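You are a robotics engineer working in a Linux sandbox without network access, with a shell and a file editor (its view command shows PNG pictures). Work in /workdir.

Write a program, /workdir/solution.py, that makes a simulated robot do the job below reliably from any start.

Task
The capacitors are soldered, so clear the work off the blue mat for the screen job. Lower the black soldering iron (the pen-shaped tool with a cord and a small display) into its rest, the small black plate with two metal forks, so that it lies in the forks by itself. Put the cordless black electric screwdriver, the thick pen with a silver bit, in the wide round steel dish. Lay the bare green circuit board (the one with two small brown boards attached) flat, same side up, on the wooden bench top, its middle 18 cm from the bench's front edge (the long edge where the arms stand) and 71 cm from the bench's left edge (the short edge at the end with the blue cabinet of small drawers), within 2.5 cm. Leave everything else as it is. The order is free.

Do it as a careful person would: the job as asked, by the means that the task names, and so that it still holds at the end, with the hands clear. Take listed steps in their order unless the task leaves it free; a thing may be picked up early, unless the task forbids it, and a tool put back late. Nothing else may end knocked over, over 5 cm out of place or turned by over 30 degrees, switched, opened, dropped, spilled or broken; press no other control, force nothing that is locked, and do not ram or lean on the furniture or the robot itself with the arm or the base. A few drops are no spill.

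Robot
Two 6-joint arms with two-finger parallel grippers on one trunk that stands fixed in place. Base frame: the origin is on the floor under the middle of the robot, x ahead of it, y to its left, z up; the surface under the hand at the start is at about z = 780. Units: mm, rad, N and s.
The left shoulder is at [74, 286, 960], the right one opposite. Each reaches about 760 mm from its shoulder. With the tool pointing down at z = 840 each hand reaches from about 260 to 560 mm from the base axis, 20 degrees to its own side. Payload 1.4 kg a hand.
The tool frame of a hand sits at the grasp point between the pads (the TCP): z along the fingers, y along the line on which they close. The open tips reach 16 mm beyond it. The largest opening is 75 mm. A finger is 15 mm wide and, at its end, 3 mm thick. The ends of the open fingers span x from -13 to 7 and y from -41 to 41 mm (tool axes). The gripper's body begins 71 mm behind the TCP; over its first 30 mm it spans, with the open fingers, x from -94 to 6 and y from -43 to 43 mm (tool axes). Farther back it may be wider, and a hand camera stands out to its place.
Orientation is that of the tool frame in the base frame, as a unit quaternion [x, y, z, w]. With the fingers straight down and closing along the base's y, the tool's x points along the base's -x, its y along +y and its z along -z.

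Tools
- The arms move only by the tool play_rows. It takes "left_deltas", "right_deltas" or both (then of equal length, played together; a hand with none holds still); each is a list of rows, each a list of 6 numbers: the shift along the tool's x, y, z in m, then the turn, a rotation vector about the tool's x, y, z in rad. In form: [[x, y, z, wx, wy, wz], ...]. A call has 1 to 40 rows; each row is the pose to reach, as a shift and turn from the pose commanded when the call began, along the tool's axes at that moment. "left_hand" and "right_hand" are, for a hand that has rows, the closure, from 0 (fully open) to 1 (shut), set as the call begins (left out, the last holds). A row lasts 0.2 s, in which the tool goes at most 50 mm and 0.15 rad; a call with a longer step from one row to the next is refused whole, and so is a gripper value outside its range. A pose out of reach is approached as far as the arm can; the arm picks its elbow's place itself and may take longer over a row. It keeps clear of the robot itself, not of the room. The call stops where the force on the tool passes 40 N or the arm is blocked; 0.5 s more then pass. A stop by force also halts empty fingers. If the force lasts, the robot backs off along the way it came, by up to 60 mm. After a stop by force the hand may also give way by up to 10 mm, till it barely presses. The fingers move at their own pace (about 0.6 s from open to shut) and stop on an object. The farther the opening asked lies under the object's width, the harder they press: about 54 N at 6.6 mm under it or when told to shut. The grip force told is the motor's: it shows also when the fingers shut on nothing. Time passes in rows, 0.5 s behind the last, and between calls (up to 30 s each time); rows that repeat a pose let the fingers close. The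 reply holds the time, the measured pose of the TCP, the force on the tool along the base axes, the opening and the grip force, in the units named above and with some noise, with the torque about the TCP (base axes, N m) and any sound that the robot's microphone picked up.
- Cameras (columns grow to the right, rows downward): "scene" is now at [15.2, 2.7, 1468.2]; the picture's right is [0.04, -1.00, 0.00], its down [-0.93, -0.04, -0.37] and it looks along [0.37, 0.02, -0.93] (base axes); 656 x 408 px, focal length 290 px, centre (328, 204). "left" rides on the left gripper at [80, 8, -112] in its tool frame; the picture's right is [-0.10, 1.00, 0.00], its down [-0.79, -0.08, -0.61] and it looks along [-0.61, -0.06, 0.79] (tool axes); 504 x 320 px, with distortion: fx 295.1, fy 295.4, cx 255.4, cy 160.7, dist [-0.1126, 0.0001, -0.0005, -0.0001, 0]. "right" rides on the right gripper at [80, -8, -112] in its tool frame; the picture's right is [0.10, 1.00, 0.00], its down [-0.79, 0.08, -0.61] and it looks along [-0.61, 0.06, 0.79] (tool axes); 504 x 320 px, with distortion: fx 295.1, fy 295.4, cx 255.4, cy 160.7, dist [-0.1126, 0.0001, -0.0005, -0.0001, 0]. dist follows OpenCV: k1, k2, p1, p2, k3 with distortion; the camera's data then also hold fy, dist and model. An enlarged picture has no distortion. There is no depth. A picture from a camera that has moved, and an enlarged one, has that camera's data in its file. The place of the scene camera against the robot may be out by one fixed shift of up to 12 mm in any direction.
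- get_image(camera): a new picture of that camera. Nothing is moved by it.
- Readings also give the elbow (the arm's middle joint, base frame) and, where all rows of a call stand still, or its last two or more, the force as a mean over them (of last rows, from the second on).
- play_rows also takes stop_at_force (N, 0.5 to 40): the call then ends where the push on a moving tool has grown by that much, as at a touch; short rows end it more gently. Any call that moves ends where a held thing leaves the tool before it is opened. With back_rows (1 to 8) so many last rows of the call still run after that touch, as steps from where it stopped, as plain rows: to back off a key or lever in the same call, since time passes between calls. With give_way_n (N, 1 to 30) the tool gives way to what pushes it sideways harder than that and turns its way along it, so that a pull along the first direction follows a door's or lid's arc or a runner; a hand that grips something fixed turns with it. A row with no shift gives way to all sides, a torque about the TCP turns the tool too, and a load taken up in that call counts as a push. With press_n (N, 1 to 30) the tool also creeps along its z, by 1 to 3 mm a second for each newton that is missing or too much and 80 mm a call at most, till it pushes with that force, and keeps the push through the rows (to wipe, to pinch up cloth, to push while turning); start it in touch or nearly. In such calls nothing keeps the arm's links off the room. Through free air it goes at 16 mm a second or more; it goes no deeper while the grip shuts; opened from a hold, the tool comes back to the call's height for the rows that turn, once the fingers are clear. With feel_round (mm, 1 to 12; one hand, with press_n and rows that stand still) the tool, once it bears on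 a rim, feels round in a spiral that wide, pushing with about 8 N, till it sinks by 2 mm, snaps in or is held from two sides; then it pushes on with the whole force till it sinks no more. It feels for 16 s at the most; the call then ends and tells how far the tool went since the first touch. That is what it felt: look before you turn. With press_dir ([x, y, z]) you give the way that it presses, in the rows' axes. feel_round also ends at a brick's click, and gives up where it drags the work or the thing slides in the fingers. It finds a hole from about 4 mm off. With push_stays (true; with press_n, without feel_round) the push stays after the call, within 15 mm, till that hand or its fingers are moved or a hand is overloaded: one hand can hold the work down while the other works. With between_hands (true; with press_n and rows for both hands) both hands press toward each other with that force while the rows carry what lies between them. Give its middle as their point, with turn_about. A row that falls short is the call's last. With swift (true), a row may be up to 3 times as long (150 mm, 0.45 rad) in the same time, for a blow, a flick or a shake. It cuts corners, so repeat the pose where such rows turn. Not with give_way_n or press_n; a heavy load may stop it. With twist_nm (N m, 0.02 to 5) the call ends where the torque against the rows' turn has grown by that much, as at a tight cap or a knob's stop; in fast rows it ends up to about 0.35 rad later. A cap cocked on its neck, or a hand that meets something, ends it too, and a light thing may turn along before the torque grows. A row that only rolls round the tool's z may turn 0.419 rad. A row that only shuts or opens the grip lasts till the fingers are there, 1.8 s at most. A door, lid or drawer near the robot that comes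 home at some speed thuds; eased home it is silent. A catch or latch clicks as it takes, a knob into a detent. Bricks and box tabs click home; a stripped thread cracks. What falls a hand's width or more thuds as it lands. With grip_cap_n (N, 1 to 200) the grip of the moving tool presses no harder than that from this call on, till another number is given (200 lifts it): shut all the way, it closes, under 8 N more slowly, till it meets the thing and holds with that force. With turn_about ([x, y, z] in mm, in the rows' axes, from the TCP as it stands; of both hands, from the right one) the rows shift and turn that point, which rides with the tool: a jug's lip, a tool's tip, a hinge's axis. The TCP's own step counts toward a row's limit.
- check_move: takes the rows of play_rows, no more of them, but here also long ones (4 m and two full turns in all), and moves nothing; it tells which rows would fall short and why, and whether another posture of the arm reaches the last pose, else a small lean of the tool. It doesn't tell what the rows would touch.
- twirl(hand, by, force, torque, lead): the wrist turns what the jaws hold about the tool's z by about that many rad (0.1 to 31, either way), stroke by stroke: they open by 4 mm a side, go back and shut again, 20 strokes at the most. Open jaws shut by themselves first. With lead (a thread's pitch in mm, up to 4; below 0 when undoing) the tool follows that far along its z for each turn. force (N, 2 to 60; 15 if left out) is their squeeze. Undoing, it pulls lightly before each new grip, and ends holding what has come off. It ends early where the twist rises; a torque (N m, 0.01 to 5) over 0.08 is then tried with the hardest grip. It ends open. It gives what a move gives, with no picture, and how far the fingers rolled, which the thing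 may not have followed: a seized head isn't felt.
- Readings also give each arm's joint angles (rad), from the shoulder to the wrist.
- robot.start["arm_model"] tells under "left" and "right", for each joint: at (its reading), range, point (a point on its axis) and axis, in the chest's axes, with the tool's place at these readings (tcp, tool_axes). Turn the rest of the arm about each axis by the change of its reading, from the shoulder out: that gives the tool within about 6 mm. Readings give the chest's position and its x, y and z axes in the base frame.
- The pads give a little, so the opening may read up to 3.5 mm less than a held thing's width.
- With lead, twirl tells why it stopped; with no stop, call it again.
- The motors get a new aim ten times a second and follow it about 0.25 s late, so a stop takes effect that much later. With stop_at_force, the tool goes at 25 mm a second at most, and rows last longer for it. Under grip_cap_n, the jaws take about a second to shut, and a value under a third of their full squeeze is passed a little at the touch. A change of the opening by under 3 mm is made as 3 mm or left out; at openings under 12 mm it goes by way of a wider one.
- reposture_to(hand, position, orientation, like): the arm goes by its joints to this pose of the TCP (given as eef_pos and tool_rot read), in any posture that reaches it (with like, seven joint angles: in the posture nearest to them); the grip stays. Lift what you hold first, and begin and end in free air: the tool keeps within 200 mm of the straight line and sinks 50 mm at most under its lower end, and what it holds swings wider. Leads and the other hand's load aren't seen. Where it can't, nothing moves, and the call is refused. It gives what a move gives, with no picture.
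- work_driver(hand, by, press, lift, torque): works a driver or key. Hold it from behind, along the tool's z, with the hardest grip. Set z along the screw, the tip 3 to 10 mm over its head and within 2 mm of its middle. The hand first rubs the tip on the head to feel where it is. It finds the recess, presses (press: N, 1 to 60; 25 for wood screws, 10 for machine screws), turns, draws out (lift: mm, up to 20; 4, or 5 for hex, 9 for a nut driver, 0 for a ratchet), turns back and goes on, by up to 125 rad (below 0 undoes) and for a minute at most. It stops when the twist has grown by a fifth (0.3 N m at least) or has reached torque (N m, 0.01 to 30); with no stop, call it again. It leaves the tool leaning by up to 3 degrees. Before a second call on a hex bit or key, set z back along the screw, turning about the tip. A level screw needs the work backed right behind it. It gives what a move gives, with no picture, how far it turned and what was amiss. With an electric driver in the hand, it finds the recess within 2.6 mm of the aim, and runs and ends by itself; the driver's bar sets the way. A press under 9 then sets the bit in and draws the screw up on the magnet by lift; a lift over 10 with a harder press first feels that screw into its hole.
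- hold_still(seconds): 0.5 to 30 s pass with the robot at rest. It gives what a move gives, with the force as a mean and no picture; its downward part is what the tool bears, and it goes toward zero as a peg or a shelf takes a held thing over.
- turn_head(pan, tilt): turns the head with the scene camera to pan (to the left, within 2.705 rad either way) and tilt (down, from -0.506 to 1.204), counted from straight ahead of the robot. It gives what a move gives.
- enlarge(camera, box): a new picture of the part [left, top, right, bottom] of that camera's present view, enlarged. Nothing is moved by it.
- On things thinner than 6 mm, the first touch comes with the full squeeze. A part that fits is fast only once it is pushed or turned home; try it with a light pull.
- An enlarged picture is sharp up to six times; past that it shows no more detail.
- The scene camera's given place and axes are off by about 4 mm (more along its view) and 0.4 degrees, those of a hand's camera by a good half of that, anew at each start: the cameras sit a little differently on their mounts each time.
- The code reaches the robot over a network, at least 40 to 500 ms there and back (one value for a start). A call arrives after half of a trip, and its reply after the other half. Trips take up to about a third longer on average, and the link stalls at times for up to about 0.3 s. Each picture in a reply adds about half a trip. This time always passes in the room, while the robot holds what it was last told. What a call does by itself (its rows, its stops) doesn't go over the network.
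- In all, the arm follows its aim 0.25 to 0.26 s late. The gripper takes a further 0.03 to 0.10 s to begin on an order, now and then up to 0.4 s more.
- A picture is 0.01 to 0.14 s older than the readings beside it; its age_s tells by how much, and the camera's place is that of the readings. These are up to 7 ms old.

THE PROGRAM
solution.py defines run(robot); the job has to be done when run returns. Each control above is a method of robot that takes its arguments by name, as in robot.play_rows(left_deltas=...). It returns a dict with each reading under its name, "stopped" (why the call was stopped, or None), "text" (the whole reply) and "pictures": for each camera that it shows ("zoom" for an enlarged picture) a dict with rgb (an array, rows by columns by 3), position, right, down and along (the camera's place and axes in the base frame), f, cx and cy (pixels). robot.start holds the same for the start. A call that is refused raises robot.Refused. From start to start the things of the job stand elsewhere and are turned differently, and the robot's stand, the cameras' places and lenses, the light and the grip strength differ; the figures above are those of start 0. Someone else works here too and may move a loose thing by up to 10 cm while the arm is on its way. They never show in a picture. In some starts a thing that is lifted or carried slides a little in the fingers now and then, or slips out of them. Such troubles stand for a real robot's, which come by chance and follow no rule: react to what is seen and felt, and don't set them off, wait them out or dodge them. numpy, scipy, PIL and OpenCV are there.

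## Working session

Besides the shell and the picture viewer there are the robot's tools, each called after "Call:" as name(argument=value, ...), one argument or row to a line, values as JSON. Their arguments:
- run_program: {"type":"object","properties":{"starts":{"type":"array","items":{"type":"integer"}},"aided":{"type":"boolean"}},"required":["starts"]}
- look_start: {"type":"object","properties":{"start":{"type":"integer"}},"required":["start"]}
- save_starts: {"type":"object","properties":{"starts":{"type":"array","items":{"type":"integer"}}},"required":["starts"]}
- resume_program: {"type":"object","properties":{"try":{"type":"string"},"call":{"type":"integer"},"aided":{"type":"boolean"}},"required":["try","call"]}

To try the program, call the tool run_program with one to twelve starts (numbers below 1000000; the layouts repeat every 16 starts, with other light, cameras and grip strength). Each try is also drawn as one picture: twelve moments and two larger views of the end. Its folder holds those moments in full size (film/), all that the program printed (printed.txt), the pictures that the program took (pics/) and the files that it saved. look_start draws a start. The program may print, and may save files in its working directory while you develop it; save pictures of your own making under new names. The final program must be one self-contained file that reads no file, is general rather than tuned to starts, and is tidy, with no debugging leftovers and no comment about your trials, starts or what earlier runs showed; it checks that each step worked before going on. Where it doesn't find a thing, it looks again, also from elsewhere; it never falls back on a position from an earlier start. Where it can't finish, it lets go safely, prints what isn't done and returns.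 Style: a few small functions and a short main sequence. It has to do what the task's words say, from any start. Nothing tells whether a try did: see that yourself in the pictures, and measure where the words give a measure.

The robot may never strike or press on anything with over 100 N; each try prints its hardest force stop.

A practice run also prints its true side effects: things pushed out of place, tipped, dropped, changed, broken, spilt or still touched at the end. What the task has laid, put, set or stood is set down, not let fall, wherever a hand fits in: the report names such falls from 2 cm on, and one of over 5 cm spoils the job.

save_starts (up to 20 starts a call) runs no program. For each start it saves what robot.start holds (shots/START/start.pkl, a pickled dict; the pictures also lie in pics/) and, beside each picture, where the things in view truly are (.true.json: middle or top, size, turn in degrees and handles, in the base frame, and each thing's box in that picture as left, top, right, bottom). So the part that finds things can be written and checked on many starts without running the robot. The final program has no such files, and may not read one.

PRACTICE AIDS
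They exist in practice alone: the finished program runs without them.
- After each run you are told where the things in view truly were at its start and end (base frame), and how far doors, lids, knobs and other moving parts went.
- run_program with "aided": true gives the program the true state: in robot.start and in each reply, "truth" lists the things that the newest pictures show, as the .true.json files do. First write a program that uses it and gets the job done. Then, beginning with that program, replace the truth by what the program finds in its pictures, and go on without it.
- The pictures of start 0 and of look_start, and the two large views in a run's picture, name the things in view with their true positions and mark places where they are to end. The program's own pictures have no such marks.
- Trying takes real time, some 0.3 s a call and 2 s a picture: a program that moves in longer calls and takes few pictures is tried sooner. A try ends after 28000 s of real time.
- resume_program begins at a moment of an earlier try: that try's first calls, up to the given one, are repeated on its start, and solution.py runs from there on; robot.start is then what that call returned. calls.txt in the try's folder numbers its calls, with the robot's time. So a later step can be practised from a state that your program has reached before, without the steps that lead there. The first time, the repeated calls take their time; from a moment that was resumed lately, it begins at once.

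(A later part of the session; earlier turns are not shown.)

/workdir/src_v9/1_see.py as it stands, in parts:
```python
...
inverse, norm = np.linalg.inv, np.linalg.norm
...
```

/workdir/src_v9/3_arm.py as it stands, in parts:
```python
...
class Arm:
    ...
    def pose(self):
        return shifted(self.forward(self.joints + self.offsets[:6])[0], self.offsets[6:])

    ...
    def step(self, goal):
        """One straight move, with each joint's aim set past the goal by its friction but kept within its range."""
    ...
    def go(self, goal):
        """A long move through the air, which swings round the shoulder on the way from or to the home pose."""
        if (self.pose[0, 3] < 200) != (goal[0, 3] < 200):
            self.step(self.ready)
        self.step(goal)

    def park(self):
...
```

```bash
cd /workdir && cat > dev/t48.py <<'EOF'
import glob,re,numpy as np
rows=[]
for f in sorted(glob.glob('runs/0[23]*/log.txt')):
    n=int(f.split('/')[1][:3])
    if n<24: continue
    m=None;k={'left':0,'right':0}
    for l in open(f):
        w=l.split()
        if len(w)>2 and w[1]=='match': m=float(w[2])
        if len(w)>2 and w[1]=='locate':
            v=np.array([float(x) for x in re.findall(r'-?\d+\.\d*',l.split('[')[1])])
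            k[w[2]]+=1
            rows.append((m,np.linalg.norm(v[:3]),np.linalg.norm(v[3:]),k[w[2]],f.split('/')[1],w[0]))
a=np.array([r[:4] for r in rows])
print(len(a))
for lo,hi in ((.35,.45),(.45,.5),(.5,.55),(.55,.6),(.6,.7),(.7,.8),(.8,1)):
    s=a[(a[:,0]>=lo)&(a[:,0]<hi)&(a[:,3]>2)]
    if len(s): print(lo,hi,len(s),np.percentile(s[:,1],[50,90,99,100]).round(1),np.percentile(s[:,2],[50,90,99,100]).round(1))
for r in rows:
    if r[0]<0.56 or (r[3]>2 and r[1]>12): print(r[0],round(r[1],1),round(r[2],1),r[3:])
EOF
python3 dev/t48.py
```

```text
911
0.35 0.45 51 [ 2.4  5.8 38.5 46.3] [ 0.6  1.3 10.5 15.2]
0.45 0.5 95 [ 1.8  6.9 14.8 18.7] [0.7 1.6 2.4 4.2]
0.5 0.55 132 [ 1.8  6.2 12.4 14.8] [0.5 1.1 3.  4.6]
0.55 0.6 111 [ 2.4  9.6 20.4 23. ] [0.5 1.3 3.9 4.3]
0.6 0.7 184 [ 3.5 10.7 22.8 27.1] [0.7 1.9 4.9 6.7]
0.7 0.8 105 [ 4.1 10.7 21.2 25.3] [0.6 1.1 3.  4.4]
0.8 1 29 [ 2.3 21.3 27.3 29.5] [0.5 5.7 8.1 8.8]
0.55 4.5 0.4 (2, '024_start1011', '21')
0.48 2.3 0.2 (3, '024_start1011', '27')
0.48 4.2 0.9 (2, '024_start1011', '73')
0.46 0.8 0.4 (4, '024_start1011', '117')
0.43 1.3 0.8 (5, '024_start1011', '123')
0.49 1.5 0.7 (6, '024_start1011', '156')
0.42 1.4 0.6 (7, '024_start1011', '162')
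0.54 3.2 0.2 (8, '024_start1011', '179')
0.53 2.4 0.2 (3, '024_start1013', '27')
0.41 5.4 0.6 (2, '024_start1013', '68')
0.54 2.9 0.4 (4, '024_start1013', '117')
0.5 0.9 0.8 (5, '024_start1013', '123')
0.54 3.9 0.5 (19, '024_start1013', '358')
0.43 4.7 1.3 (21, '024_start1013', '394')
0.54 2.3 0.4 (3, '024_start1016', '27')
0.51 3.8 1.4 (3, '024_start1016', '185')
0.53 7.3 1.1 (5, '024_start1016', '232')
0.55 4.6 1.3 (7, '024_start1016', '251')
0.55 3.7 0.5 (8, '024_start1016', '285')
0.49 1.5 0.5 (9, '024_start1016', '295')
0.51 11.8 1.3 (2, '025_start48', '21')
0.43 0.6 0.4 (3, '025_start48', '27')
0.54 1.8 0.4 (4, '025_start48', '59')
0.43 2.4 0.5 (5, '025_start48', '65')
0.43 4.6 0.9 (7, '025_start48', '109')
0.44 1.7 0.6 (8, '025_start48', '115')
0.54 2.0 0.1 (10, '025_start48', '156')
0.5 0.5 0.4 (11, '025_start48', '162')
0.53 2.1 0.4 (12, '025_start48', '189')
0.37 0.9 0.7 (13, '025_start48', '195')
0.54 1.6 0.2 (14, '025_start48', '211')
0.53 4.2 0.8 (2, '025_start50', '21')
0.43 1.7 0.2 (3, '025_start50', '27')
0.51 7.2 0.6 (2, '025_start50', '70')
0.52 1.7 0.6 (3, '025_start50', '76')
0.48 2.8 1.0 (4, '025_start50', '88')
0.44 2.0 0.8 (5, '025_start50', '116')
0.35 2.2 1.1 (6, '025_start50', '122')
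0.55 7.4 0.7 (2, '025_start53', '21')
0.53 2.2 0.2 (3, '025_start53', '27')
0.48 6.4 0.5 (2, '025_start53', '70')
0.46 2.9 1.6 (3, '025_start53', '76')
0.46 2.1 0.5 (6, '025_start53', '125')
0.55 1.8 0.6 (7, '025_start53', '158')
0.46 1.2 0.7 (8, '025_start53', '164')
0.5 4.3 1.5 (2, '025_start54', '21')
0.58 15.7 0.4 (3, '025_start54', '43')
0.51 12.7 1.0 (4, '025_start54', '72')
0.54 3.7 1.1 (6, '025_start54', '91')
0.5 7.4 1.4 (20, '025_start54', '370')
0.41 2.9 0.8 (21, '025_start54', '376')
0.52 5.1 0.6 (2, '025_start56', '21')
0.53 1.9 0.3 (3, '025_start56', '27')
0.5 2.6 1.3 (3, '025_start56', '74')
0.52 3.7 0.2 (7, '025_start56', '162')
0.42 2.8 0.5 (8, '025_start56', '171')
0.41 3.0 0.3 (3, '025_start59', '27')
0.54 7.8 0.5 (2, '025_start59', '68')
0.49 4.9 2.2 (3, '025_start59', '74')
0.55 2.3 1.1 (6, '025_start59', '126')
0.51 1.2 0.5 (7, '025_start59', '153')
0.37 0.8 0.9 (8, '025_start59', '159')
0.5 4.2 1.5 (2, '026_start54', '21')
0.61 14.6 0.5 (3, '026_start54', '41')
0.49 12.5 1.0 (4, '026_start54', '69')
0.5 4.4 1.1 (5, '026_start54', '75')
0.52 5.0 0.3 (7, '026_start54', '118')
0.46 1.9 1.3 (8, '026_start54', '124')
0.72 12.9 0.8 (9, '026_start54', '139')
0.5 11.3 1.7 (2, '026_start64', '21')
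0.4 2.2 0.4 (3, '026_start64', '27')
0.44 1.0 0.6 (6, '026_start64', '269')
0.47 1.4 0.8 (3, '026_start65', '27')
0.48 4.5 0.8 (2, '026_start65', '68')
0.55 4.8 0.4 (3, '026_start65', '74')
0.51 1.2 1.0 (6, '026_start65', '125')
0.47 8.9 0.8 (2, '026_start69', '68')
0.46 2.0 1.5 (3, '026_start69', '74')
0.51 16.6 1.8 (2, '026_start70', '40')
0.48 14.6 0.8 (3, '026_start70', '116')
0.51 4.9 1.3 (4, '026_start70', '122')
0.5 6.2 0.2 (6, '026_start70', '163')
0.43 1.4 1.3 (7, '026_start70', '169')
0.71 13.5 1.0 (8, '026_start70', '185')
0.55 2.4 0.9 (2, '026_start74', '21')
0.48 1.4 0.4 (3, '026_start74', '27')
0.47 5.9 0.6 (2, '026_start74', '69')
0.46 3.1 1.1 (3, '026_start74', '75')
0.55 2.6 0.8 (5, '026_start74', '117')
0.47 1.6 0.9 (6, '026_start74', '125')
0.53 13.5 1.0 (2, '026_start77', '21')
0.43 0.1 0.4 (3, '026_start77', '27')
0.42 5.8 1.1 (5, '026_start77', '70')
0.49 1.0 0.1 (6, '026_start77', '76')
0.47 1.1 0.5 (9, '026_start77', '123')
0.53 11.2 1.0 (2, '026_start79', '21')
0.51 11.2 0.4 (3, '026_start79', '42')
0.45 7.9 0.9 (4, '026_start79', '69')
0.51 1.7 0.1 (5, '026_start79', '75')
0.46 1.4 0.1 (6, '026_start79', '106')
0.5 1.0 0.2 (7, '026_start79', '112')
0.53 4.2 0.4 (9, '026_start79', '155')
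0.51 1.3 1.1 (10, '026_start79', '161')
0.53 3.1 0.5 (2, '027_start66', '21')
0.47 1.8 0.4 (3, '027_start66', '27')
0.43 9.6 0.8 (2, '027_start66', '68')
0.45 2.7 1.3 (3, '027_start66', '74')
0.51 2.0 0.9 (5, '027_start66', '116')
0.44 2.1 1.0 (6, '027_start66', '124')
0.55 1.8 0.7 (2, '027_start67', '21')
0.47 1.5 0.3 (3, '027_start67', '27')
0.41 3.9 1.3 (2, '027_start67', '68')
0.46 2.8 0.2 (3, '027_start67', '74')
0.51 2.7 0.2 (5, '027_start67', '115')
0.46 1.3 0.9 (6, '027_start67', '121')
0.55 2.9 0.1 (3, '027_start68', '27')
0.54 11.0 0.5 (2, '027_start68', '68')
0.52 1.0 0.6 (3, '027_start68', '74')
0.53 1.8 1.0 (6, '027_start68', '126')
0.5 13.7 0.7 (2, '027_start71', '69')
0.51 2.4 1.3 (3, '027_start71', '75')
0.52 0.9 0.8 (6, '027_start71', '126')
0.51 9.4 0.6 (2, '027_start72', '67')
0.55 1.4 0.6 (3, '027_start72', '73')
0.52 1.1 0.6 (6, '027_start72', '131')
0.54 3.0 1.2 (2, '027_start73', '21')
0.45 1.8 0.4 (3, '027_start73', '27')
0.48 6.5 0.9 (2, '027_start73', '68')
0.51 1.4 0.3 (3, '027_start73', '74')
0.54 1.5 0.5 (5, '027_start73', '115')
0.48 1.4 0.9 (6, '027_start73', '121')
0.54 9.2 0.8 (2, '027_start75', '21')
0.43 3.2 0.5 (3, '027_start75', '27')
0.45 7.0 0.7 (2, '027_start75', '68')
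0.49 3.4 1.7 (3, '027_start75', '74')
0.49 2.8 1.7 (5, '027_start75', '117')
0.44 1.8 1.1 (6, '027_start75', '125')
0.55 2.4 0.5 (2, '027_start76', '21')
0.46 2.3 0.2 (3, '027_start76', '27')
0.5 5.3 0.6 (2, '027_start76', '69')
0.54 2.6 0.8 (3, '027_start76', '75')
0.49 1.4 0.8 (6, '027_start76', '128')
0.54 1.7 0.5 (2, '027_start78', '21')
0.47 1.4 0.6 (3, '027_start78', '27')
0.43 6.7 1.0 (2, '027_start78', '71')
0.5 1.6 0.4 (3, '027_start78', '77')
0.47 1.2 0.8 (6, '027_start78', '125')
0.53 11.1 1.1 (2, '027_start80', '21')
0.47 1.7 0.4 (3, '027_start80', '27')
0.4 5.1 0.9 (5, '027_start80', '76')
0.5 1.1 0.5 (8, '027_start80', '124')
0.51 2.5 0.3 (3, '027_start85', '27')
0.44 5.2 0.8 (2, '027_start85', '69')
0.45 2.8 2.1 (3, '027_start85', '75')
0.49 2.0 0.9 (6, '027_start85', '122')
0.46 14.0 0.7 (2, '027_start86', '22')
0.56 20.9 0.8 (3, '027_start86', '43')
0.46 10.1 1.8 (4, '027_start86', '116')
0.49 4.4 0.5 (5, '027_start86', '122')
0.5 6.5 0.2 (7, '027_start86', '161')
0.42 2.2 1.1 (8, '027_start86', '167')
0.71 19.5 1.0 (9, '027_start86', '181')
0.53 3.2 1.2 (2, '028_start73', '21')
0.43 2.4 0.5 (3, '028_start73', '27')
0.55 2.9 0.4 (4, '028_start73', '57')
0.43 3.3 0.4 (5, '028_start73', '63')
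0.46 6.9 0.9 (2, '028_start73', '103')
0.47 0.8 0.4 (3, '028_start73', '109')
0.51 0.9 0.7 (6, '028_start73', '154')
0.51 0.5 0.3 (8, '028_start73', '192')
0.5 0.8 0.3 (9, '028_start73', '221')
0.42 1.7 0.5 (10, '028_start73', '227')
0.82 13.7 1.2 (13, '028_start73', '278')
0.53 2.8 0.7 (2, '028_start78', '21')
0.47 1.2 0.2 (3, '028_start78', '27')
0.48 6.8 0.9 (2, '028_start78', '67')
0.52 0.9 0.2 (3, '028_start78', '73')
0.55 3.4 0.2 (5, '028_start78', '116')
0.48 0.8 0.3 (6, '028_start78', '123')
0.54 11.2 1.0 (2, '028_start79', '21')
0.5 3.0 0.7 (3, '028_start79', '65')
0.44 5.3 0.9 (3, '028_start79', '102')
0.48 2.1 0.4 (4, '028_start79', '108')
0.54 2.0 0.2 (6, '028_start79', '149')
0.48 1.0 1.0 (7, '028_start79', '155')
0.45 3.0 1.0 (3, '028_start81', '27')
0.48 5.7 0.5 (2, '028_start81', '67')
0.51 2.3 0.6 (3, '028_start81', '73')
0.5 0.9 0.6 (6, '028_start81', '120')
0.53 2.9 0.4 (2, '028_start82', '21')
0.44 1.0 0.1 (3, '028_start82', '27')
0.48 9.8 0.7 (2, '028_start82', '67')
0.47 3.7 1.7 (3, '028_start82', '73')
0.55 1.9 0.8 (5, '028_start82', '115')
0.5 1.4 1.2 (6, '028_start82', '123')
0.48 13.8 0.7 (2, '028_start86', '22')
0.51 1.5 0.6 (3, '028_start86', '58')
0.55 13.7 0.6 (4, '028_start86', '78')
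0.45 10.4 1.3 (5, '028_start86', '106')
0.48 2.8 0.7 (6, '028_start86', '112')
0.51 5.7 0.2 (8, '028_start86', '150')
0.44 1.6 0.9 (9, '028_start86', '156')
0.69 16.2 0.8 (10, '028_start86', '174')
0.53 8.7 0.4 (2, '028_start87', '68')
0.52 4.2 1.6 (3, '028_start87', '74')
0.54 1.1 0.6 (6, '028_start87', '125')
0.51 15.6 1.6 (2, '028_start93', '21')
0.42 0.8 0.3 (3, '028_start93', '27')
0.52 9.3 0.7 (5, '028_start93', '70')
0.48 0.6 0.5 (9, '028_start93', '122')
0.55 1.2 0.8 (3, '030_start108', '39')
0.48 2.3 0.5 (4, '030_start108', '45')
0.54 7.1 0.9 (2, '030_start108', '86')
0.5 2.7 0.2 (3, '030_start108', '104')
0.52 1.7 0.2 (4, '030_start108', '110')
0.49 2.1 1.5 (5, '030_start108', '123')
0.45 4.3 1.5 (6, '030_start108', '152')
0.53 2.0 0.1 (7, '030_start108', '158')
0.4 7.2 4.7 (8, '030_start108', '170')
0.5 7.5 3.6 (9, '030_start108', '201')
0.5 1.7 1.2 (11, '030_start108', '233')
0.47 12.6 0.6 (2, '030_start109', '21')
0.51 12.5 1.0 (2, '030_start109', '39')
0.44 1.8 0.5 (3, '030_start109', '45')
0.48 6.0 0.9 (5, '030_start109', '85')
0.51 2.6 0.4 (6, '030_start109', '103')
0.48 4.0 0.5 (9, '030_start109', '150')
0.55 1.5 0.1 (10, '030_start109', '156')
0.5 1.9 0.3 (12, '030_start109', '200')
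0.5 1.2 0.6 (14, '030_start109', '224')
0.49 0.7 0.5 (17, '030_start109', '276')
0.54 1.6 0.2 (3, '030_start110', '39')
0.49 1.1 0.4 (4, '030_start110', '45')
0.52 0.8 0.2 (5, '030_start110', '70')
0.49 1.2 0.1 (6, '030_start110', '76')
0.51 1.8 0.4 (8, '030_start110', '109')
0.46 5.7 0.3 (2, '030_start110', '157')
0.47 1.2 0.3 (3, '030_start110', '163')
0.51 2.2 0.6 (4, '030_start110', '181')
0.51 4.6 0.6 (7, '030_start110', '228')
0.54 2.3 0.5 (10, '030_start110', '278')
0.55 1.3 0.9 (13, '030_start110', '321')
0.54 1.6 0.5 (3, '030_start111', '39')
0.53 9.6 0.9 (4, '030_start111', '59')
0.44 8.5 0.5 (5, '030_start111', '87')
0.47 0.8 0.5 (6, '030_start111', '105')
0.5 1.5 0.2 (7, '030_start111', '111')
0.46 2.8 0.6 (9, '030_start111', '165')
0.48 1.5 0.1 (10, '030_start111', '171')
0.44 3.7 0.7 (12, '030_start111', '220')
0.52 1.0 0.4 (13, '030_start111', '238')
0.49 0.6 0.6 (14, '030_start111', '244')
0.46 1.4 0.3 (15, '030_start111', '267')
0.44 2.8 0.5 (16, '030_start111', '273')
0.51 0.2 0.4 (18, '030_start111', '302')
0.54 0.6 0.3 (19, '030_start111', '332')
0.5 0.4 0.6 (20, '030_start111', '338')
0.47 1.3 0.2 (21, '030_start111', '361')
0.44 2.4 0.5 (22, '030_start111', '367')
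0.53 0.6 0.5 (24, '030_start111', '397')
0.54 0.3 0.4 (25, '030_start111', '428')
0.5 0.5 0.7 (26, '030_start111', '434')
0.47 1.4 0.4 (27, '030_start111', '457')
0.42 3.2 0.6 (28, '030_start111', '463')
0.54 0.6 0.6 (30, '030_start111', '495')
0.55 0.8 0.4 (31, '030_start111', '518')
0.5 1.0 0.6 (32, '030_start111', '524')
0.53 11.8 4.6 (35, '030_start111', '581')
0.63 13.0 2.1 (36, '030_start111', '619')
0.48 14.3 2.3 (37, '030_start111', '623')
0.63 13.7 1.8 (38, '030_start111', '641')
0.54 14.8 1.6 (39, '030_start111', '645')
0.62 14.5 1.4 (40, '030_start111', '663')
0.54 11.8 1.1 (41, '030_start111', '667')
0.55 11.2 0.7 (45, '030_start111', '711')
0.39 46.3 15.2 (56, '030_start111', '884')
0.5 2.2 0.7 (2, '030_start118', '21')
0.38 9.8 2.4 (2, '030_start118', '39')
0.56 14.6 0.4 (3, '030_start118', '59')
0.55 9.6 0.8 (4, '030_start118', '87')
0.45 2.2 0.4 (5, '030_start118', '105')
0.48 4.9 1.1 (6, '030_start118', '111')
0.46 5.8 1.1 (8, '030_start118', '152')
0.47 2.3 0.9 (9, '030_start118', '158')
0.46 2.2 0.3 (11, '030_start118', '197')
0.55 0.6 0.4 (12, '030_start118', '217')
0.46 0.6 1.2 (13, '030_start118', '225')
0.55 1.9 0.2 (15, '030_start118', '269')
0.46 0.9 1.0 (16, '030_start118', '275')
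0.49 6.0 0.6 (2, '030_start119', '86')
0.5 0.5 0.3 (3, '030_start119', '92')
0.55 3.1 0.7 (4, '030_start119', '104')
0.53 1.6 0.8 (13, '030_start119', '266')
0.54 2.5 0.5 (14, '030_start119', '285')
0.55 0.8 1.0 (16, '030_start119', '317')
0.68 20.2 3.5 (17, '030_start119', '330')
0.74 18.7 1.0 (20, '030_start119', '382')
0.55 4.9 0.8 (2, '031_start1013', '21')
0.53 2.4 0.3 (3, '031_start1013', '27')
0.51 3.2 0.2 (5, '031_start1013', '63')
0.47 6.2 1.0 (2, '031_start1013', '176')
0.46 0.9 0.3 (3, '031_start1013', '194')
0.41 4.0 0.6 (4, '031_start1013', '200')
0.54 3.1 0.5 (6, '031_start1013', '240')
0.53 0.4 0.1 (7, '031_start1013', '258')
0.5 0.8 0.6 (8, '031_start1013', '264')
0.55 4.6 0.9 (17, '031_start1013', '436')
0.54 3.4 1.2 (27, '031_start1013', '628')
0.52 10.6 0.7 (3, '031_start111', '40')
0.45 7.4 0.9 (4, '031_start111', '68')
0.51 1.8 0.4 (5, '031_start111', '74')
0.54 4.1 0.4 (7, '031_start111', '114')
0.5 1.1 1.0 (8, '031_start111', '120')
0.55 10.1 4.0 (11, '031_start111', '166')
0.52 2.5 1.1 (2, '031_start42', '21')
0.44 1.9 0.2 (3, '031_start42', '27')
0.44 9.4 1.1 (2, '031_start42', '68')
0.47 1.7 1.1 (3, '031_start42', '74')
0.48 2.3 0.6 (5, '031_start42', '118')
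0.49 0.1 0.1 (6, '031_start42', '138')
0.43 1.8 1.1 (7, '031_start42', '146')
0.81 21.6 6.0 (10, '031_start42', '192')
0.61 19.2 4.3 (11, '031_start42', '214')
0.81 29.5 8.8 (14, '031_start42', '261')
0.64 25.1 6.7 (15, '031_start42', '283')
0.8 15.0 6.4 (16, '031_start42', '287')
0.37 19.4 2.3 (18, '031_start42', '327')
0.6 14.6 0.6 (19, '031_start42', '354')
0.38 30.8 5.8 (23, '031_start42', '438')
0.59 23.0 3.0 (24, '031_start42', '457')
0.47 15.7 1.8 (2, '031_start45', '21')
0.43 0.9 0.3 (3, '031_start45', '27')
0.47 7.4 1.6 (5, '031_start45', '67')
0.5 1.0 0.2 (6, '031_start45', '73')
0.55 4.5 0.1 (8, '031_start45', '113')
0.46 1.1 0.4 (9, '031_start45', '119')
0.8 21.2 5.6 (12, '031_start45', '166')
0.7 21.3 4.4 (13, '031_start45', '212')
0.82 21.9 5.0 (14, '031_start45', '216')
0.69 22.4 4.9 (15, '031_start45', '238')
0.79 13.5 1.9 (16, '031_start45', '242')
0.71 14.1 2.6 (17, '031_start45', '282')
0.52 3.2 1.2 (2, '031_start73', '21')
0.44 1.7 0.3 (3, '031_start73', '27')
0.5 7.1 0.7 (2, '031_start73', '69')
0.53 1.0 0.2 (3, '031_start73', '75')
0.47 0.6 0.6 (6, '031_start73', '122')
0.86 18.2 2.6 (9, '031_start73', '178')
0.61 15.0 1.8 (10, '031_start73', '219')
0.62 12.0 1.2 (12, '031_start73', '264')
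0.55 1.3 0.1 (3, '032_start110', '39')
0.49 1.3 0.4 (4, '032_start110', '45')
0.48 5.6 0.5 (2, '032_start110', '87')
0.51 1.7 0.3 (3, '032_start110', '105')
0.54 1.7 0.2 (5, '032_start110', '141')
0.54 1.6 0.2 (6, '032_start110', '147')
0.55 0.8 0.2 (7, '032_start110', '178')
0.53 1.4 0.4 (8, '032_start110', '184')
0.51 1.3 0.4 (10, '032_start110', '226')
0.53 1.3 0.9 (12, '032_start110', '258')
0.46 18.7 4.2 (23, '032_start110', '463')
0.74 16.3 3.0 (24, '032_start110', '502')
0.54 2.0 0.3 (3, '032_start111', '39')
0.53 8.7 1.3 (4, '032_start111', '59')
0.47 8.6 0.9 (5, '032_start111', '86')
0.47 0.7 0.5 (6, '032_start111', '104')
0.52 1.5 0.2 (7, '032_start111', '110')
0.46 1.4 0.8 (9, '032_start111', '151')
0.53 2.6 0.2 (10, '032_start111', '157')
0.44 3.1 0.9 (12, '032_start111', '197')
0.53 0.2 0.5 (13, '032_start111', '215')
0.49 1.0 0.8 (14, '032_start111', '221')
0.54 0.9 0.4 (16, '032_start111', '264')
0.51 0.8 0.9 (17, '032_start111', '270')
0.48 6.1 0.6 (2, '032_start119', '85')
0.5 0.8 0.3 (3, '032_start119', '91')
0.51 3.0 0.7 (11, '032_start119', '228')
0.53 1.5 1.0 (13, '032_start119', '260')
0.65 27.1 4.6 (14, '032_start119', '273')
0.65 13.0 3.2 (15, '032_start119', '302')
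0.75 25.3 1.0 (17, '032_start119', '322')
0.52 3.8 0.2 (4, '032_start120', '45')
0.44 3.6 0.4 (3, '032_start120', '103')
0.5 2.7 0.9 (4, '032_start120', '109')
0.4 4.2 2.0 (5, '032_start120', '122')
0.47 6.1 0.9 (6, '032_start120', '150')
0.48 2.6 1.2 (7, '032_start120', '156')
0.52 1.7 0.8 (11, '032_start120', '229')
0.53 1.6 0.7 (14, '032_start120', '283')
0.74 12.7 1.0 (15, '032_start120', '294')
0.52 1.4 0.4 (3, '032_start121', '39')
0.44 2.9 0.5 (4, '032_start121', '45')
0.48 7.1 0.4 (2, '032_start121', '87')
0.46 2.0 0.7 (3, '032_start121', '105')
0.52 2.2 0.5 (4, '032_start121', '111')
0.47 2.3 0.8 (6, '032_start121', '153')
0.51 1.7 0.3 (7, '032_start121', '159')
0.49 0.6 0.6 (11, '032_start121', '224')
0.48 0.5 0.5 (14, '032_start121', '271')
0.42 6.3 1.9 (2, '032_start122', '21')
0.48 1.5 0.1 (3, '032_start122', '45')
0.46 5.9 1.3 (3, '032_start122', '85')
0.5 1.9 0.4 (4, '032_start122', '103')
0.54 3.5 0.5 (5, '032_start122', '109')
0.5 3.3 0.7 (7, '032_start122', '149')
0.51 1.0 1.0 (12, '032_start122', '227')
0.51 1.1 1.0 (15, '032_start122', '283')
```

```bash
cd /workdir && python3 - <<'EOF'
p='src/3_arm.py'
s=open(p).read()
old='''        """A long move through the air, which swings round the shoulder on the way from or to the home pose."""
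        if (self.pose[0, 3] < 200) != (goal[0, 3] < 200):
            self.step(self.ready)
        self.step(goal)
'''
new='''        """A long move from or to the home pose, which swings round the shoulder."""
        self.step(self.ready)
        self.step(goal)
'''
assert old in s
open(p,'w').write(s.replace(old,new))
EOF
grep -n "\.go(" src/*.py; python3 dev/final.py && python3 -c "import solution" && rm -rf __pycache__ && cp solution.py final_v3.py && grep -n -i -E "LOG|SHOW\(|truth|open\(" solution.py
```

```text
src/3_arm.py:169:            self.go(self.home)
src/4_job.py:134:            arm.go(pose((x, 120 * arm.sign, TOP + 200)) @ pointing(-25 * arm.sign, 25))
src/4_job.py:192:    arm.go(backed(frame @ job.hold(*grip), 85))
1125 lines; longest 120
140:    dark = np.clip(np.log(190 / (rgb.max(-1) + 8)) / 1.2, 0, 1.5)
383:    bare = cv2.erode(cv2.morphologyEx(bare, cv2.MORPH_CLOSE, np.ones((3, 3))), np.ones((3, 3)))
386:    for layer, floor in ((np.log(g + b + 20), 0.015), ((b - r) / (b + r + 20), 0.05)):
463:    wood = cv2.morphologyEx(((r - b > 0.15 * (r + b + 10)) & (r > g)).astype(np.uint8), cv2.MORPH_OPEN, np.ones((3, 3)))
774:    room = cv2.distanceTransform(cv2.morphologyEx(free, cv2.MORPH_CLOSE, np.ones((7, 7))), cv2.DIST_L2, 3)
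```

Call:
run_program(
  starts=[3000,3001,3002,3003,3004,3005,3006,3007,3008,3009,3010,3011],
)

```text
start 3000: the program ran to its end; ended at 411 s after 267 calls; force stops 0; side effects: none; picture: runs/033_start3000/film.png
truly, at the start (base frame, mm): soldering iron middle [519.0, 0.0, 797.0], turned -89.0 degrees; soldering iron cradle top [410.0, -120.0, 806.0], turned -90.0 degrees; electric screwdriver middle [552.0, -24.0, 790.0], turned -135.0 degrees; steel parts dish middle [251.0, -79.0, 801.0], turned -160.0 degrees; green circuit board middle [560.0, 137.0, 789.0], turned -55.0 degrees; workbench front strip top [305.0, 100.0, 780.0], turned -90.0 degrees; soldering iron rest middle [410.0, -120.0, 802.0], turned -90.0 degrees; brown power board middle [491.0, 165.0, 792.0], turned to -0.0 degrees (shut -12.0, open 35.0); four-wire ribbon middle [508.0, 171.0, 788.0], turned to 0.0 degrees (shut -35.0, open 5.0); brown headphone board middle [520.0, 202.0, 786.0], turned to 0.0 degrees (shut -30.0, open 30.0); tester key middle [495.0, 366.0, 807.0], slid to -0.0 (shut 0.0, open 2.0); wire nippers middle [582.0, -55.0, 786.0], turned -90.0 degrees; volume wheel middle [591.0, 158.0, 790.0], turned to -0.0 degrees (shut 0.0, open 240.0); nippers handle middle [598.0, -91.0, 788.0], turned to -0.0 degrees (shut 0.0, open 21.0); narrow sorting mat middle [610.0, -176.0, 782.0], turned -90.0 degrees; tester spring contact middle [476.0, 415.0, 790.0], slid to -0.0 (shut 0.0, open 2.0)
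truly, at the end (base frame, mm): soldering iron middle [411.0, -97.0, 812.0], turned -91.0 degrees; soldering iron cradle top [410.0, -120.0, 806.0], turned -90.0 degrees; electric screwdriver middle [248.0, -34.0, 824.0], turned -110.0 degrees; steel parts dish middle [251.0, -79.0, 801.0], turned -160.0 degrees; green circuit board middle [361.0, 235.0, 787.0], turned -55.0 degrees; workbench front strip top [305.0, 100.0, 780.0], turned -90.0 degrees; old 10 F capacitor c9 middle [271.0, 289.0, 789.0], turned -50.0 degrees; old 100 F capacitor c10 middle [298.0, 297.0, 785.0], turned -78.0 degrees; old 100 F capacitor c11 middle [300.0, 290.0, 785.0], turned -78.0 degrees; old 100 F capacitor c8 middle [287.0, 270.0, 792.0], turned -50.0 degrees; brown headphone board middle [323.0, 300.0, 784.0], turned to -3.3 degrees (shut -30.0, open 30.0); brown power board middle [293.0, 264.0, 790.0], turned to -0.9 degrees (shut -12.0, open 35.0); old 33 F capacitor c7 middle [296.0, 259.0, 790.0], turned -50.0 degrees; four-wire ribbon middle [310.0, 270.0, 786.0], turned to -0.9 degrees (shut -35.0, open 5.0); solder wire dispenser middle [476.0, 544.0, 788.0], turned -87.0 degrees; old 10 F capacitor c4 middle [332.0, 215.0, 786.0], turned -55.0 degrees
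truly, parts that move: brown power board turns from -12 (shut) to 35 (open) degrees: -0 at the start, -0.9 to -0 on the way, -0.9 at the end; four-wire ribbon turns from -35 (shut) to 5 (open) degrees: 0 at the start, -0.9 to 0 on the way, -0.9 at the end; brown headphone board turns from -30 (shut) to 30 (open) degrees: 0 at the start, -3.3 to 0 on the way, -3.3 at the end; tester key slides from 0 (shut) to 2 (open) mm: -0 at the start, -0 to -0 on the way, -0 at the end; volume wheel turns from 0 (shut) to 240 (open) degrees: -0 at the start, -0 to -0 on the way, 0 at the end; nippers handle turns from 0 (shut) to 21 (open) degrees: -0 at the start, -0 to -0 on the way, -0 at the end; tester spring contact slides from 0 (shut) to 2 (open) mm: -0 at the start, -0 to -0 on the way, -0 at the end; handheld battery drawer slides from 0 (shut) to 58 (open) mm: 0.1 at the start, 0.1 to 0.1 on the way, 0.1 at the end
Could not put the screwdriver in the dish yet: the move was stopped (stopped in row 6 (right hand): the held thing left the tool; the commanded pose is now the measured one).
Could not leave the screwdriver the right way up yet: the move was stopped (stopped in row 6 (right hand): the held thing left the tool; the commanded pose is now the measured one).

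start 3001: the program ran to its end; ended at 242 s after 144 calls; force stops 0; side effects: none; picture: runs/033_start3001/film.png
truly, at the start (base frame, mm): soldering iron middle [519.0, -50.0, 797.0], turned -89.0 degrees; soldering iron cradle top [410.0, -170.0, 806.0], turned -90.0 degrees; electric screwdriver middle [552.0, -74.0, 790.0], turned -135.0 degrees; steel parts dish middle [282.0, 16.0, 801.0], turned -95.0 degrees; green circuit board middle [560.0, 87.0, 789.0], turned -55.0 degrees; workbench front strip top [305.0, 50.0, 780.0], turned -90.0 degrees; soldering iron rest middle [410.0, -170.0, 802.0], turned -90.0 degrees; brown power board middle [491.0, 115.0, 792.0], turned to -0.0 degrees (shut -12.0, open 35.0); four-wire ribbon middle [508.0, 121.0, 788.0], turned to 0.0 degrees (shut -35.0, open 5.0); brown headphone board middle [520.0, 152.0, 786.0], turned to 0.0 degrees (shut -30.0, open 30.0); wire nippers middle [582.0, -105.0, 786.0], turned -90.0 degrees; nippers handle middle [598.0, -141.0, 788.0], turned to -0.0 degrees (shut 0.0, open 21.0); narrow sorting mat middle [610.0, -226.0, 782.0], turned -90.0 degrees; tester key middle [495.0, 316.0, 807.0], slid to -0.0 (shut 0.0, open 2.0); volume wheel middle [591.0, 108.0, 790.0], turned to -0.0 degrees (shut 0.0, open 240.0); tester spring contact middle [476.0, 365.0, 790.0], slid to -0.0 (shut 0.0, open 2.0)
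truly, at the end (base frame, mm): soldering iron middle [409.0, -143.0, 812.0], turned -90.0 degrees; soldering iron cradle top [410.0, -170.0, 806.0], turned -90.0 degrees; electric screwdriver middle [304.0, 41.0, 822.0], turned -134.0 degrees; steel parts dish middle [282.0, 16.0, 801.0], turned -95.0 degrees; green circuit board middle [365.0, 185.0, 787.0], turned -55.0 degrees; workbench front strip top [305.0, 50.0, 780.0], turned -90.0 degrees; old 10 F capacitor c9 middle [274.0, 238.0, 789.0], turned -49.0 degrees; old 100 F capacitor c10 middle [306.0, 244.0, 785.0], turned -82.0 degrees; old 100 F capacitor c11 middle [309.0, 237.0, 785.0], turned -82.0 degrees; old 100 F capacitor c8 middle [290.0, 219.0, 792.0], turned -49.0 degrees; brown headphone board middle [330.0, 251.0, 784.0], turned to 10.7 degrees (shut -30.0, open 30.0); brown power board middle [297.0, 213.0, 790.0], turned to 0.0 degrees (shut -12.0, open 35.0); old 33 F capacitor c7 middle [300.0, 208.0, 790.0], turned -49.0 degrees; four-wire ribbon middle [317.0, 220.0, 786.0], turned to -6.8 degrees (shut -35.0, open 5.0); solder wire dispenser middle [476.0, 494.0, 788.0], turned -87.0 degrees; case screw middle [486.0, -360.0, 782.0], turned 180.0 degrees
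truly, parts that move: brown power board turns from -12 (shut) to 35 (open) degrees: -0 at the start, -0 to -0 on the way, 0 at the end; four-wire ribbon turns from -35 (shut) to 5 (open) degrees: 0 at the start, -7 to 0 on the way, -6.8 at the end; brown headphone board turns from -30 (shut) to 30 (open) degrees: 0 at the start, -0.2 to 10.7 on the way, 10.7 at the end; nippers handle turns from 0 (shut) to 21 (open) degrees: -0 at the start, -0 to -0 on the way, -0 at the end; tester key slides from 0 (shut) to 2 (open) mm: -0 at the start, -0 to -0 on the way, -0 at the end; volume wheel turns from 0 (shut) to 240 (open) degrees: -0 at the start, -0 to -0 on the way, 0 at the end; tester spring contact slides from 0 (shut) to 2 (open) mm: -0 at the start, -0 to -0 on the way, -0 at the end; handheld battery drawer slides from 0 (shut) to 58 (open) mm: 0.1 at the start, 0 to 0.1 on the way, 0 at the end

start 3002: the program ran to its end; ended at 263 s after 168 calls; force stops 0; side effects: none; picture: runs/033_start3002/film.png
truly, at the start (base frame, mm): soldering iron middle [519.0, -50.0, 797.0], turned -89.0 degrees; soldering iron cradle top [410.0, -170.0, 806.0], turned -90.0 degrees; electric screwdriver middle [552.0, -74.0, 790.0], turned -135.0 degrees; steel parts dish middle [263.0, -50.0, 801.0], turned -173.0 degrees; green circuit board middle [560.0, 87.0, 789.0], turned -55.0 degrees; workbench front strip top [305.0, 50.0, 780.0], turned -90.0 degrees; soldering iron rest middle [410.0, -170.0, 802.0], turned -90.0 degrees; brown power board middle [491.0, 115.0, 792.0], turned to -0.0 degrees (shut -12.0, open 35.0); four-wire ribbon middle [508.0, 121.0, 788.0], turned to 0.0 degrees (shut -35.0, open 5.0); brown headphone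 board middle [520.0, 152.0, 786.0], turned to 0.0 degrees (shut -30.0, open 30.0); wire nippers middle [582.0, -105.0, 786.0], turned -90.0 degrees; nippers handle middle [598.0, -141.0, 788.0], turned to -0.0 degrees (shut 0.0, open 21.0); narrow sorting mat middle [610.0, -226.0, 782.0], turned -90.0 degrees; tester key middle [495.0, 316.0, 807.0], slid to -0.0 (shut 0.0, open 2.0); volume wheel middle [591.0, 108.0, 790.0], turned to -0.0 degrees (shut 0.0, open 240.0); tester spring contact middle [476.0, 365.0, 790.0], slid to -0.0 (shut 0.0, open 2.0)
truly, at the end (base frame, mm): soldering iron middle [411.0, -142.0, 812.0], turned -90.0 degrees; soldering iron cradle top [410.0, -170.0, 806.0], turned -90.0 degrees; electric screwdriver middle [279.0, -24.0, 821.0], turned -120.0 degrees; steel parts dish middle [263.0, -50.0, 801.0], turned -173.0 degrees; green circuit board middle [363.0, 196.0, 787.0], turned -53.0 degrees; workbench front strip top [305.0, 50.0, 780.0], turned -90.0 degrees; old 10 F capacitor c9 middle [270.0, 246.0, 789.0], turned -48.0 degrees; old 100 F capacitor c10 middle [299.0, 254.0, 785.0], turned -75.0 degrees; old 100 F capacitor c11 middle [302.0, 247.0, 785.0], turned -74.0 degrees; brown headphone board middle [324.0, 260.0, 784.0], turned to 4.4 degrees (shut -30.0, open 30.0); old 100 F capacitor c8 middle [287.0, 228.0, 792.0], turned -48.0 degrees; brown power board middle [293.0, 222.0, 790.0], turned to -0.3 degrees (shut -12.0, open 35.0); four-wire ribbon middle [312.0, 229.0, 786.0], turned to -4.0 degrees (shut -35.0, open 5.0); solder wire dispenser middle [476.0, 494.0, 788.0], turned -87.0 degrees; old 33 F capacitor c7 middle [297.0, 217.0, 790.0], turned -48.0 degrees; iron temperature key middle [411.0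, -217.0, 817.0], slid to -0.0 (shut 0.0, open 1.0)
truly, parts that move: brown power board turns from -12 (shut) to 35 (open) degrees: -0 at the start, -0.3 to -0 on the way, -0.3 at the end; four-wire ribbon turns from -35 (shut) to 5 (open) degrees: 0 at the start, -4 to 0.2 on the way, -4 at the end; brown headphone board turns from -30 (shut) to 30 (open) degrees: 0 at the start, 0 to 4.4 on the way, 4.4 at the end; nippers handle turns from 0 (shut) to 21 (open) degrees: -0 at the start, -0 to -0 on the way, -0 at the end; tester key slides from 0 (shut) to 2 (open) mm: -0 at the start, -0 to -0 on the way, -0 at the end; volume wheel turns from 0 (shut) to 240 (open) degrees: -0 at the start, -0 to -0 on the way, 0 at the end; tester spring contact slides from 0 (shut) to 2 (open) mm: -0 at the start, -0 to -0 on the way, -0 at the end; handheld battery drawer slides from 0 (shut) to 58 (open) mm: 0.1 at the start, 0.1 to 0.1 on the way, 0.1 at the end
Could not put the screwdriver in the dish yet: it may have been moved along its length.

start 3003: the program ran to its end; ended at 281 s after 168 calls; force stops 0; side effects: none; picture: runs/033_start3003/film.png
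truly, at the start (base frame, mm): soldering iron middle [519.0, 1.0, 797.0], turned -89.0 degrees; soldering iron cradle top [410.0, -120.0, 806.0], turned -90.0 degrees; electric screwdriver middle [552.0, -24.0, 790.0], turned -135.0 degrees; steel parts dish middle [265.0, 4.0, 801.0], turned 65.0 degrees; green circuit board middle [560.0, 137.0, 789.0], turned -55.0 degrees; workbench front strip top [305.0, 100.0, 780.0], turned -90.0 degrees; soldering iron rest middle [410.0, -120.0, 802.0], turned -90.0 degrees; brown power board middle [491.0, 165.0, 792.0], turned to -0.0 degrees (shut -12.0, open 35.0); four-wire ribbon middle [508.0, 171.0, 788.0], turned to 0.0 degrees (shut -35.0, open 5.0); brown headphone board middle [520.0, 202.0, 786.0], turned to 0.0 degrees (shut -30.0, open 30.0); wire nippers middle [582.0, -55.0, 786.0], turned -90.0 degrees; nippers handle middle [598.0, -91.0, 788.0], turned to -0.0 degrees (shut 0.0, open 21.0); volume wheel middle [591.0, 158.0, 790.0], turned to -0.0 degrees (shut 0.0, open 240.0); tester key middle [495.0, 366.0, 807.0], slid to -0.0 (shut 0.0, open 2.0); narrow sorting mat middle [610.0, -176.0, 782.0], turned -90.0 degrees; large silicone mat middle [622.0, 105.0, 783.0], turned -90.0 degrees
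truly, at the end (base frame, mm): soldering iron middle [411.0, -94.0, 812.0], turned -90.0 degrees; soldering iron cradle top [410.0, -120.0, 806.0], turned -90.0 degrees; electric screwdriver middle [279.0, 31.0, 821.0], turned -119.0 degrees; steel parts dish middle [265.0, 4.0, 801.0], turned 65.0 degrees; green circuit board middle [364.0, 239.0, 787.0], turned -55.0 degrees; workbench front strip top [305.0, 100.0, 780.0], turned -90.0 degrees; old 10 F capacitor c9 middle [273.0, 291.0, 789.0], turned -49.0 degrees; old 100 F capacitor c10 middle [300.0, 299.0, 785.0], turned -74.0 degrees; old 100 F capacitor c11 middle [303.0, 292.0, 785.0], turned -74.0 degrees; old 100 F capacitor c8 middle [289.0, 273.0, 792.0], turned -49.0 degrees; brown headphone board middle [325.0, 304.0, 784.0], turned to 1.3 degrees (shut -30.0, open 30.0); brown power board middle [296.0, 267.0, 790.0], turned to 0.1 degrees (shut -12.0, open 35.0); old 33 F capacitor c7 middle [299.0, 261.0, 790.0], turned -49.0 degrees; four-wire ribbon middle [313.0, 273.0, 786.0], turned to -1.3 degrees (shut -35.0, open 5.0); solder wire dispenser middle [476.0, 544.0, 788.0], turned -87.0 degrees; old 10 F capacitor c4 middle [335.0, 218.0, 786.0], turned -55.0 degrees
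truly, parts that move: brown power board turns from -12 (shut) to 35 (open) degrees: -0 at the start, -0 to 0.1 on the way, 0.1 at the end; four-wire ribbon turns from -35 (shut) to 5 (open) degrees: 0 at the start, -1.3 to 0 on the way, -1.3 at the end; brown headphone board turns from -30 (shut) to 30 (open) degrees: 0 at the start, 0 to 1.4 on the way, 1.3 at the end; nippers handle turns from 0 (shut) to 21 (open) degrees: -0 at the start, -0 to -0 on the way, -0 at the end; volume wheel turns from 0 (shut) to 240 (open) degrees: -0 at the start, -0 to -0 on the way, 0 at the end; tester key slides from 0 (shut) to 2 (open) mm: -0 at the start, -0 to -0 on the way, -0 at the end; handheld battery drawer slides from 0 (shut) to 58 (open) mm: 0.1 at the start, 0.1 to 0.1 on the way, 0.1 at the end; tester spring contact slides from 0 (shut) to 2 (open) mm: -0 at the start, -0 to -0 on the way, -0 at the end
Could not put the screwdriver in the dish yet: it may have been moved along its length.

start 3004: the program ran to its end; ended at 287 s after 168 calls; force stops 0; side effects: none; picture: runs/033_start3004/film.png
truly, at the start (base frame, mm): soldering iron middle [519.0, -50.0, 797.0], turned -89.0 degrees; soldering iron cradle top [410.0, -170.0, 806.0], turned -90.0 degrees; electric screwdriver middle [552.0, -74.0, 790.0], turned -135.0 degrees; steel parts dish middle [253.0, -68.0, 801.0], turned 151.0 degrees; green circuit board middle [560.0, 87.0, 789.0], turned -55.0 degrees; workbench front strip top [305.0, 50.0, 780.0], turned -90.0 degrees; soldering iron rest middle [410.0, -170.0, 802.0], turned -90.0 degrees; brown power board middle [491.0, 115.0, 792.0], turned to -0.0 degrees (shut -12.0, open 35.0); four-wire ribbon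 middle [508.0, 121.0, 788.0], turned to 0.0 degrees (shut -35.0, open 5.0); brown headphone board middle [520.0, 152.0, 786.0], turned to 0.0 degrees (shut -30.0, open 30.0); wire nippers middle [582.0, -105.0, 786.0], turned -90.0 degrees; tester key middle [495.0, 316.0, 807.0], slid to -0.0 (shut 0.0, open 2.0); nippers handle middle [598.0, -141.0, 788.0], turned to -0.0 degrees (shut 0.0, open 21.0); narrow sorting mat middle [610.0, -226.0, 782.0], turned -90.0 degrees; volume wheel middle [591.0, 108.0, 790.0], turned to -0.0 degrees (shut 0.0, open 240.0); tester spring contact middle [476.0, 365.0, 790.0], slid to -0.0 (shut 0.0, open 2.0)
truly, at the end (base frame, mm): soldering iron middle [410.0, -143.0, 812.0], turned -91.0 degrees; soldering iron cradle top [410.0, -170.0, 806.0], turned -90.0 degrees; electric screwdriver middle [271.0, -40.0, 822.0], turned -120.0 degrees; steel parts dish middle [253.0, -68.0, 801.0], turned 151.0 degrees; green circuit board middle [366.0, 186.0, 787.0], turned -55.0 degrees; workbench front strip top [305.0, 50.0, 780.0], turned -90.0 degrees; old 10 F capacitor c9 middle [274.0, 239.0, 789.0], turned -49.0 degrees; old 100 F capacitor c10 middle [307.0, 244.0, 785.0], turned -81.0 degrees; old 100 F capacitor c11 middle [310.0, 238.0, 785.0], turned -81.0 degrees; old 100 F capacitor c8 middle [291.0, 220.0, 792.0], turned -49.0 degrees; brown headphone board middle [331.0, 251.0, 784.0], turned to 11.9 degrees (shut -30.0, open 30.0); brown power board middle [297.0, 214.0, 790.0], turned to 0.0 degrees (shut -12.0, open 35.0); old 33 F capacitor c7 middle [301.0, 208.0, 790.0], turned -49.0 degrees; four-wire ribbon middle [318.0, 221.0, 786.0], turned to -7.5 degrees (shut -35.0, open 5.0); solder wire dispenser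 middle [476.0, 494.0, 788.0], turned -87.0 degrees; iron temperature key middle [409.0, -218.0, 817.0], slid to -0.0 (shut 0.0, open 1.0)
truly, parts that move: brown power board turns from -12 (shut) to 35 (open) degrees: -0 at the start, -0 to -0 on the way, 0 at the end; four-wire ribbon turns from -35 (shut) to 5 (open) degrees: 0 at the start, -7.6 to 0.1 on the way, -7.5 at the end; brown headphone board turns from -30 (shut) to 30 (open) degrees: 0 at the start, -1.1 to 11.9 on the way, 11.9 at the end; tester key slides from 0 (shut) to 2 (open) mm: -0 at the start, -0 to -0 on the way, -0 at the end; nippers handle turns from 0 (shut) to 21 (open) degrees: -0 at the start, -0 to -0 on the way, -0 at the end; volume wheel turns from 0 (shut) to 240 (open) degrees: -0 at the start, -0 to -0 on the way, 0 at the end; tester spring contact slides from 0 (shut) to 2 (open) mm: -0 at the start, -0 to -0 on the way, -0 at the end; handheld battery drawer slides from 0 (shut) to 58 (open) mm: 0.1 at the start, 0.1 to 0.1 on the way, 0.1 at the end
Could not put the screwdriver in the dish yet: it may have been moved along its length.

start 3005: the program ran to its end; ended at 252 s after 144 calls; force stops 0; side effects: none; picture: runs/033_start3005/film.png
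truly, at the start (base frame, mm): soldering iron middle [519.0, -99.0, 797.0], turned -89.0 degrees; soldering iron cradle top [410.0, -220.0, 806.0], turned -90.0 degrees; electric screwdriver middle [552.0, -124.0, 790.0], turned -135.0 degrees; steel parts dish middle [260.0, -73.0, 801.0], turned -20.0 degrees; green circuit board middle [560.0, 37.0, 789.0], turned -55.0 degrees; workbench front strip top [305.0, 0.0, 780.0], turned -90.0 degrees; soldering iron rest middle [410.0, -220.0, 802.0], turned -90.0 degrees; brown power board middle [491.0, 65.0, 792.0], turned to -0.0 degrees (shut -12.0, open 35.0); four-wire ribbon middle [508.0, 71.0, 788.0], turned to 0.0 degrees (shut -35.0, open 5.0); brown headphone board middle [520.0, 102.0, 786.0], turned to 0.0 degrees (shut -30.0, open 30.0); tester key middle [495.0, 266.0, 807.0], slid to -0.0 (shut 0.0, open 2.0); wire nippers middle [582.0, -155.0, 786.0], turned -90.0 degrees; nippers handle middle [598.0, -191.0, 788.0], turned to -0.0 degrees (shut 0.0, open 21.0); tester spring contact middle [476.0, 315.0, 790.0], slid to -0.0 (shut 0.0, open 2.0); volume wheel middle [591.0, 58.0, 790.0], turned to -0.0 degrees (shut 0.0, open 240.0); narrow sorting mat middle [610.0, -276.0, 782.0], turned -90.0 degrees
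truly, at the end (base frame, mm): soldering iron middle [410.0, -192.0, 812.0], turned -90.0 degrees; soldering iron cradle top [410.0, -220.0, 806.0], turned -90.0 degrees; electric screwdriver middle [279.0, -52.0, 821.0], turned -135.0 degrees; steel parts dish middle [260.0, -73.0, 801.0], turned -20.0 degrees; green circuit board middle [361.0, 134.0, 787.0], turned -55.0 degrees; workbench front strip top [305.0, 0.0, 780.0], turned -90.0 degrees; iron temperature key middle [410.0, -267.0, 817.0], slid to -0.0 (shut 0.0, open 1.0); solder wire dispenser middle [476.0, 444.0, 788.0], turned -87.0 degrees; case screw middle [487.0, -410.0, 782.0], turned -180.0 degrees; tweezers leg middle [463.0, 642.0, 783.0], turned to -0.0 degrees (shut 0.0, open 4.0); tweezers middle [468.0, 631.0, 783.0], turned -86.0 degrees; brown headphone board middle [322.0, 200.0, 784.0], turned to 3.6 degrees (shut -30.0, open 30.0); iron heat key middle [410.0, -217.0, 817.0], slid to -0.0 (shut 0.0, open 1.0); handheld battery drawer middle [540.0, -482.0, 788.0], slid to 0.1 (shut 0.0, open 58.0); brown power board middle [292.0, 162.0, 790.0], turned to -0.1 degrees (shut -12.0, open 35.0); handheld back shell middle [540.0, -550.0, 803.0], turned -90.0 degrees
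truly, parts that move: brown power board turns from -12 (shut) to 35 (open) degrees: -0 at the start, -0.1 to -0 on the way, -0.1 at the end; four-wire ribbon turns from -35 (shut) to 5 (open) degrees: 0 at the start, -2.1 to 0 on the way, -2.1 at the end; brown headphone board turns from -30 (shut) to 30 (open) degrees: 0 at the start, 0 to 3.6 on the way, 3.6 at the end; tester key slides from 0 (shut) to 2 (open) mm: -0 at the start, -0 to -0 on the way, -0 at the end; nippers handle turns from 0 (shut) to 21 (open) degrees: -0 at the start, -0 to -0 on the way, -0 at the end; tester spring contact slides from 0 (shut) to 2 (open) mm: -0 at the start, -0 to -0 on the way, -0 at the end; volume wheel turns from 0 (shut) to 240 (open) degrees: -0 at the start, -0 to -0 on the way, 0 at the end; handheld battery drawer slides from 0 (shut) to 58 (open) mm: 0.1 at the start, 0.1 to 0.1 on the way, 0.1 at the end

start 3006: the program ran to its end; ended at 249 s after 151 calls; force stops 0; side effects: none; picture: runs/033_start3006/film.png
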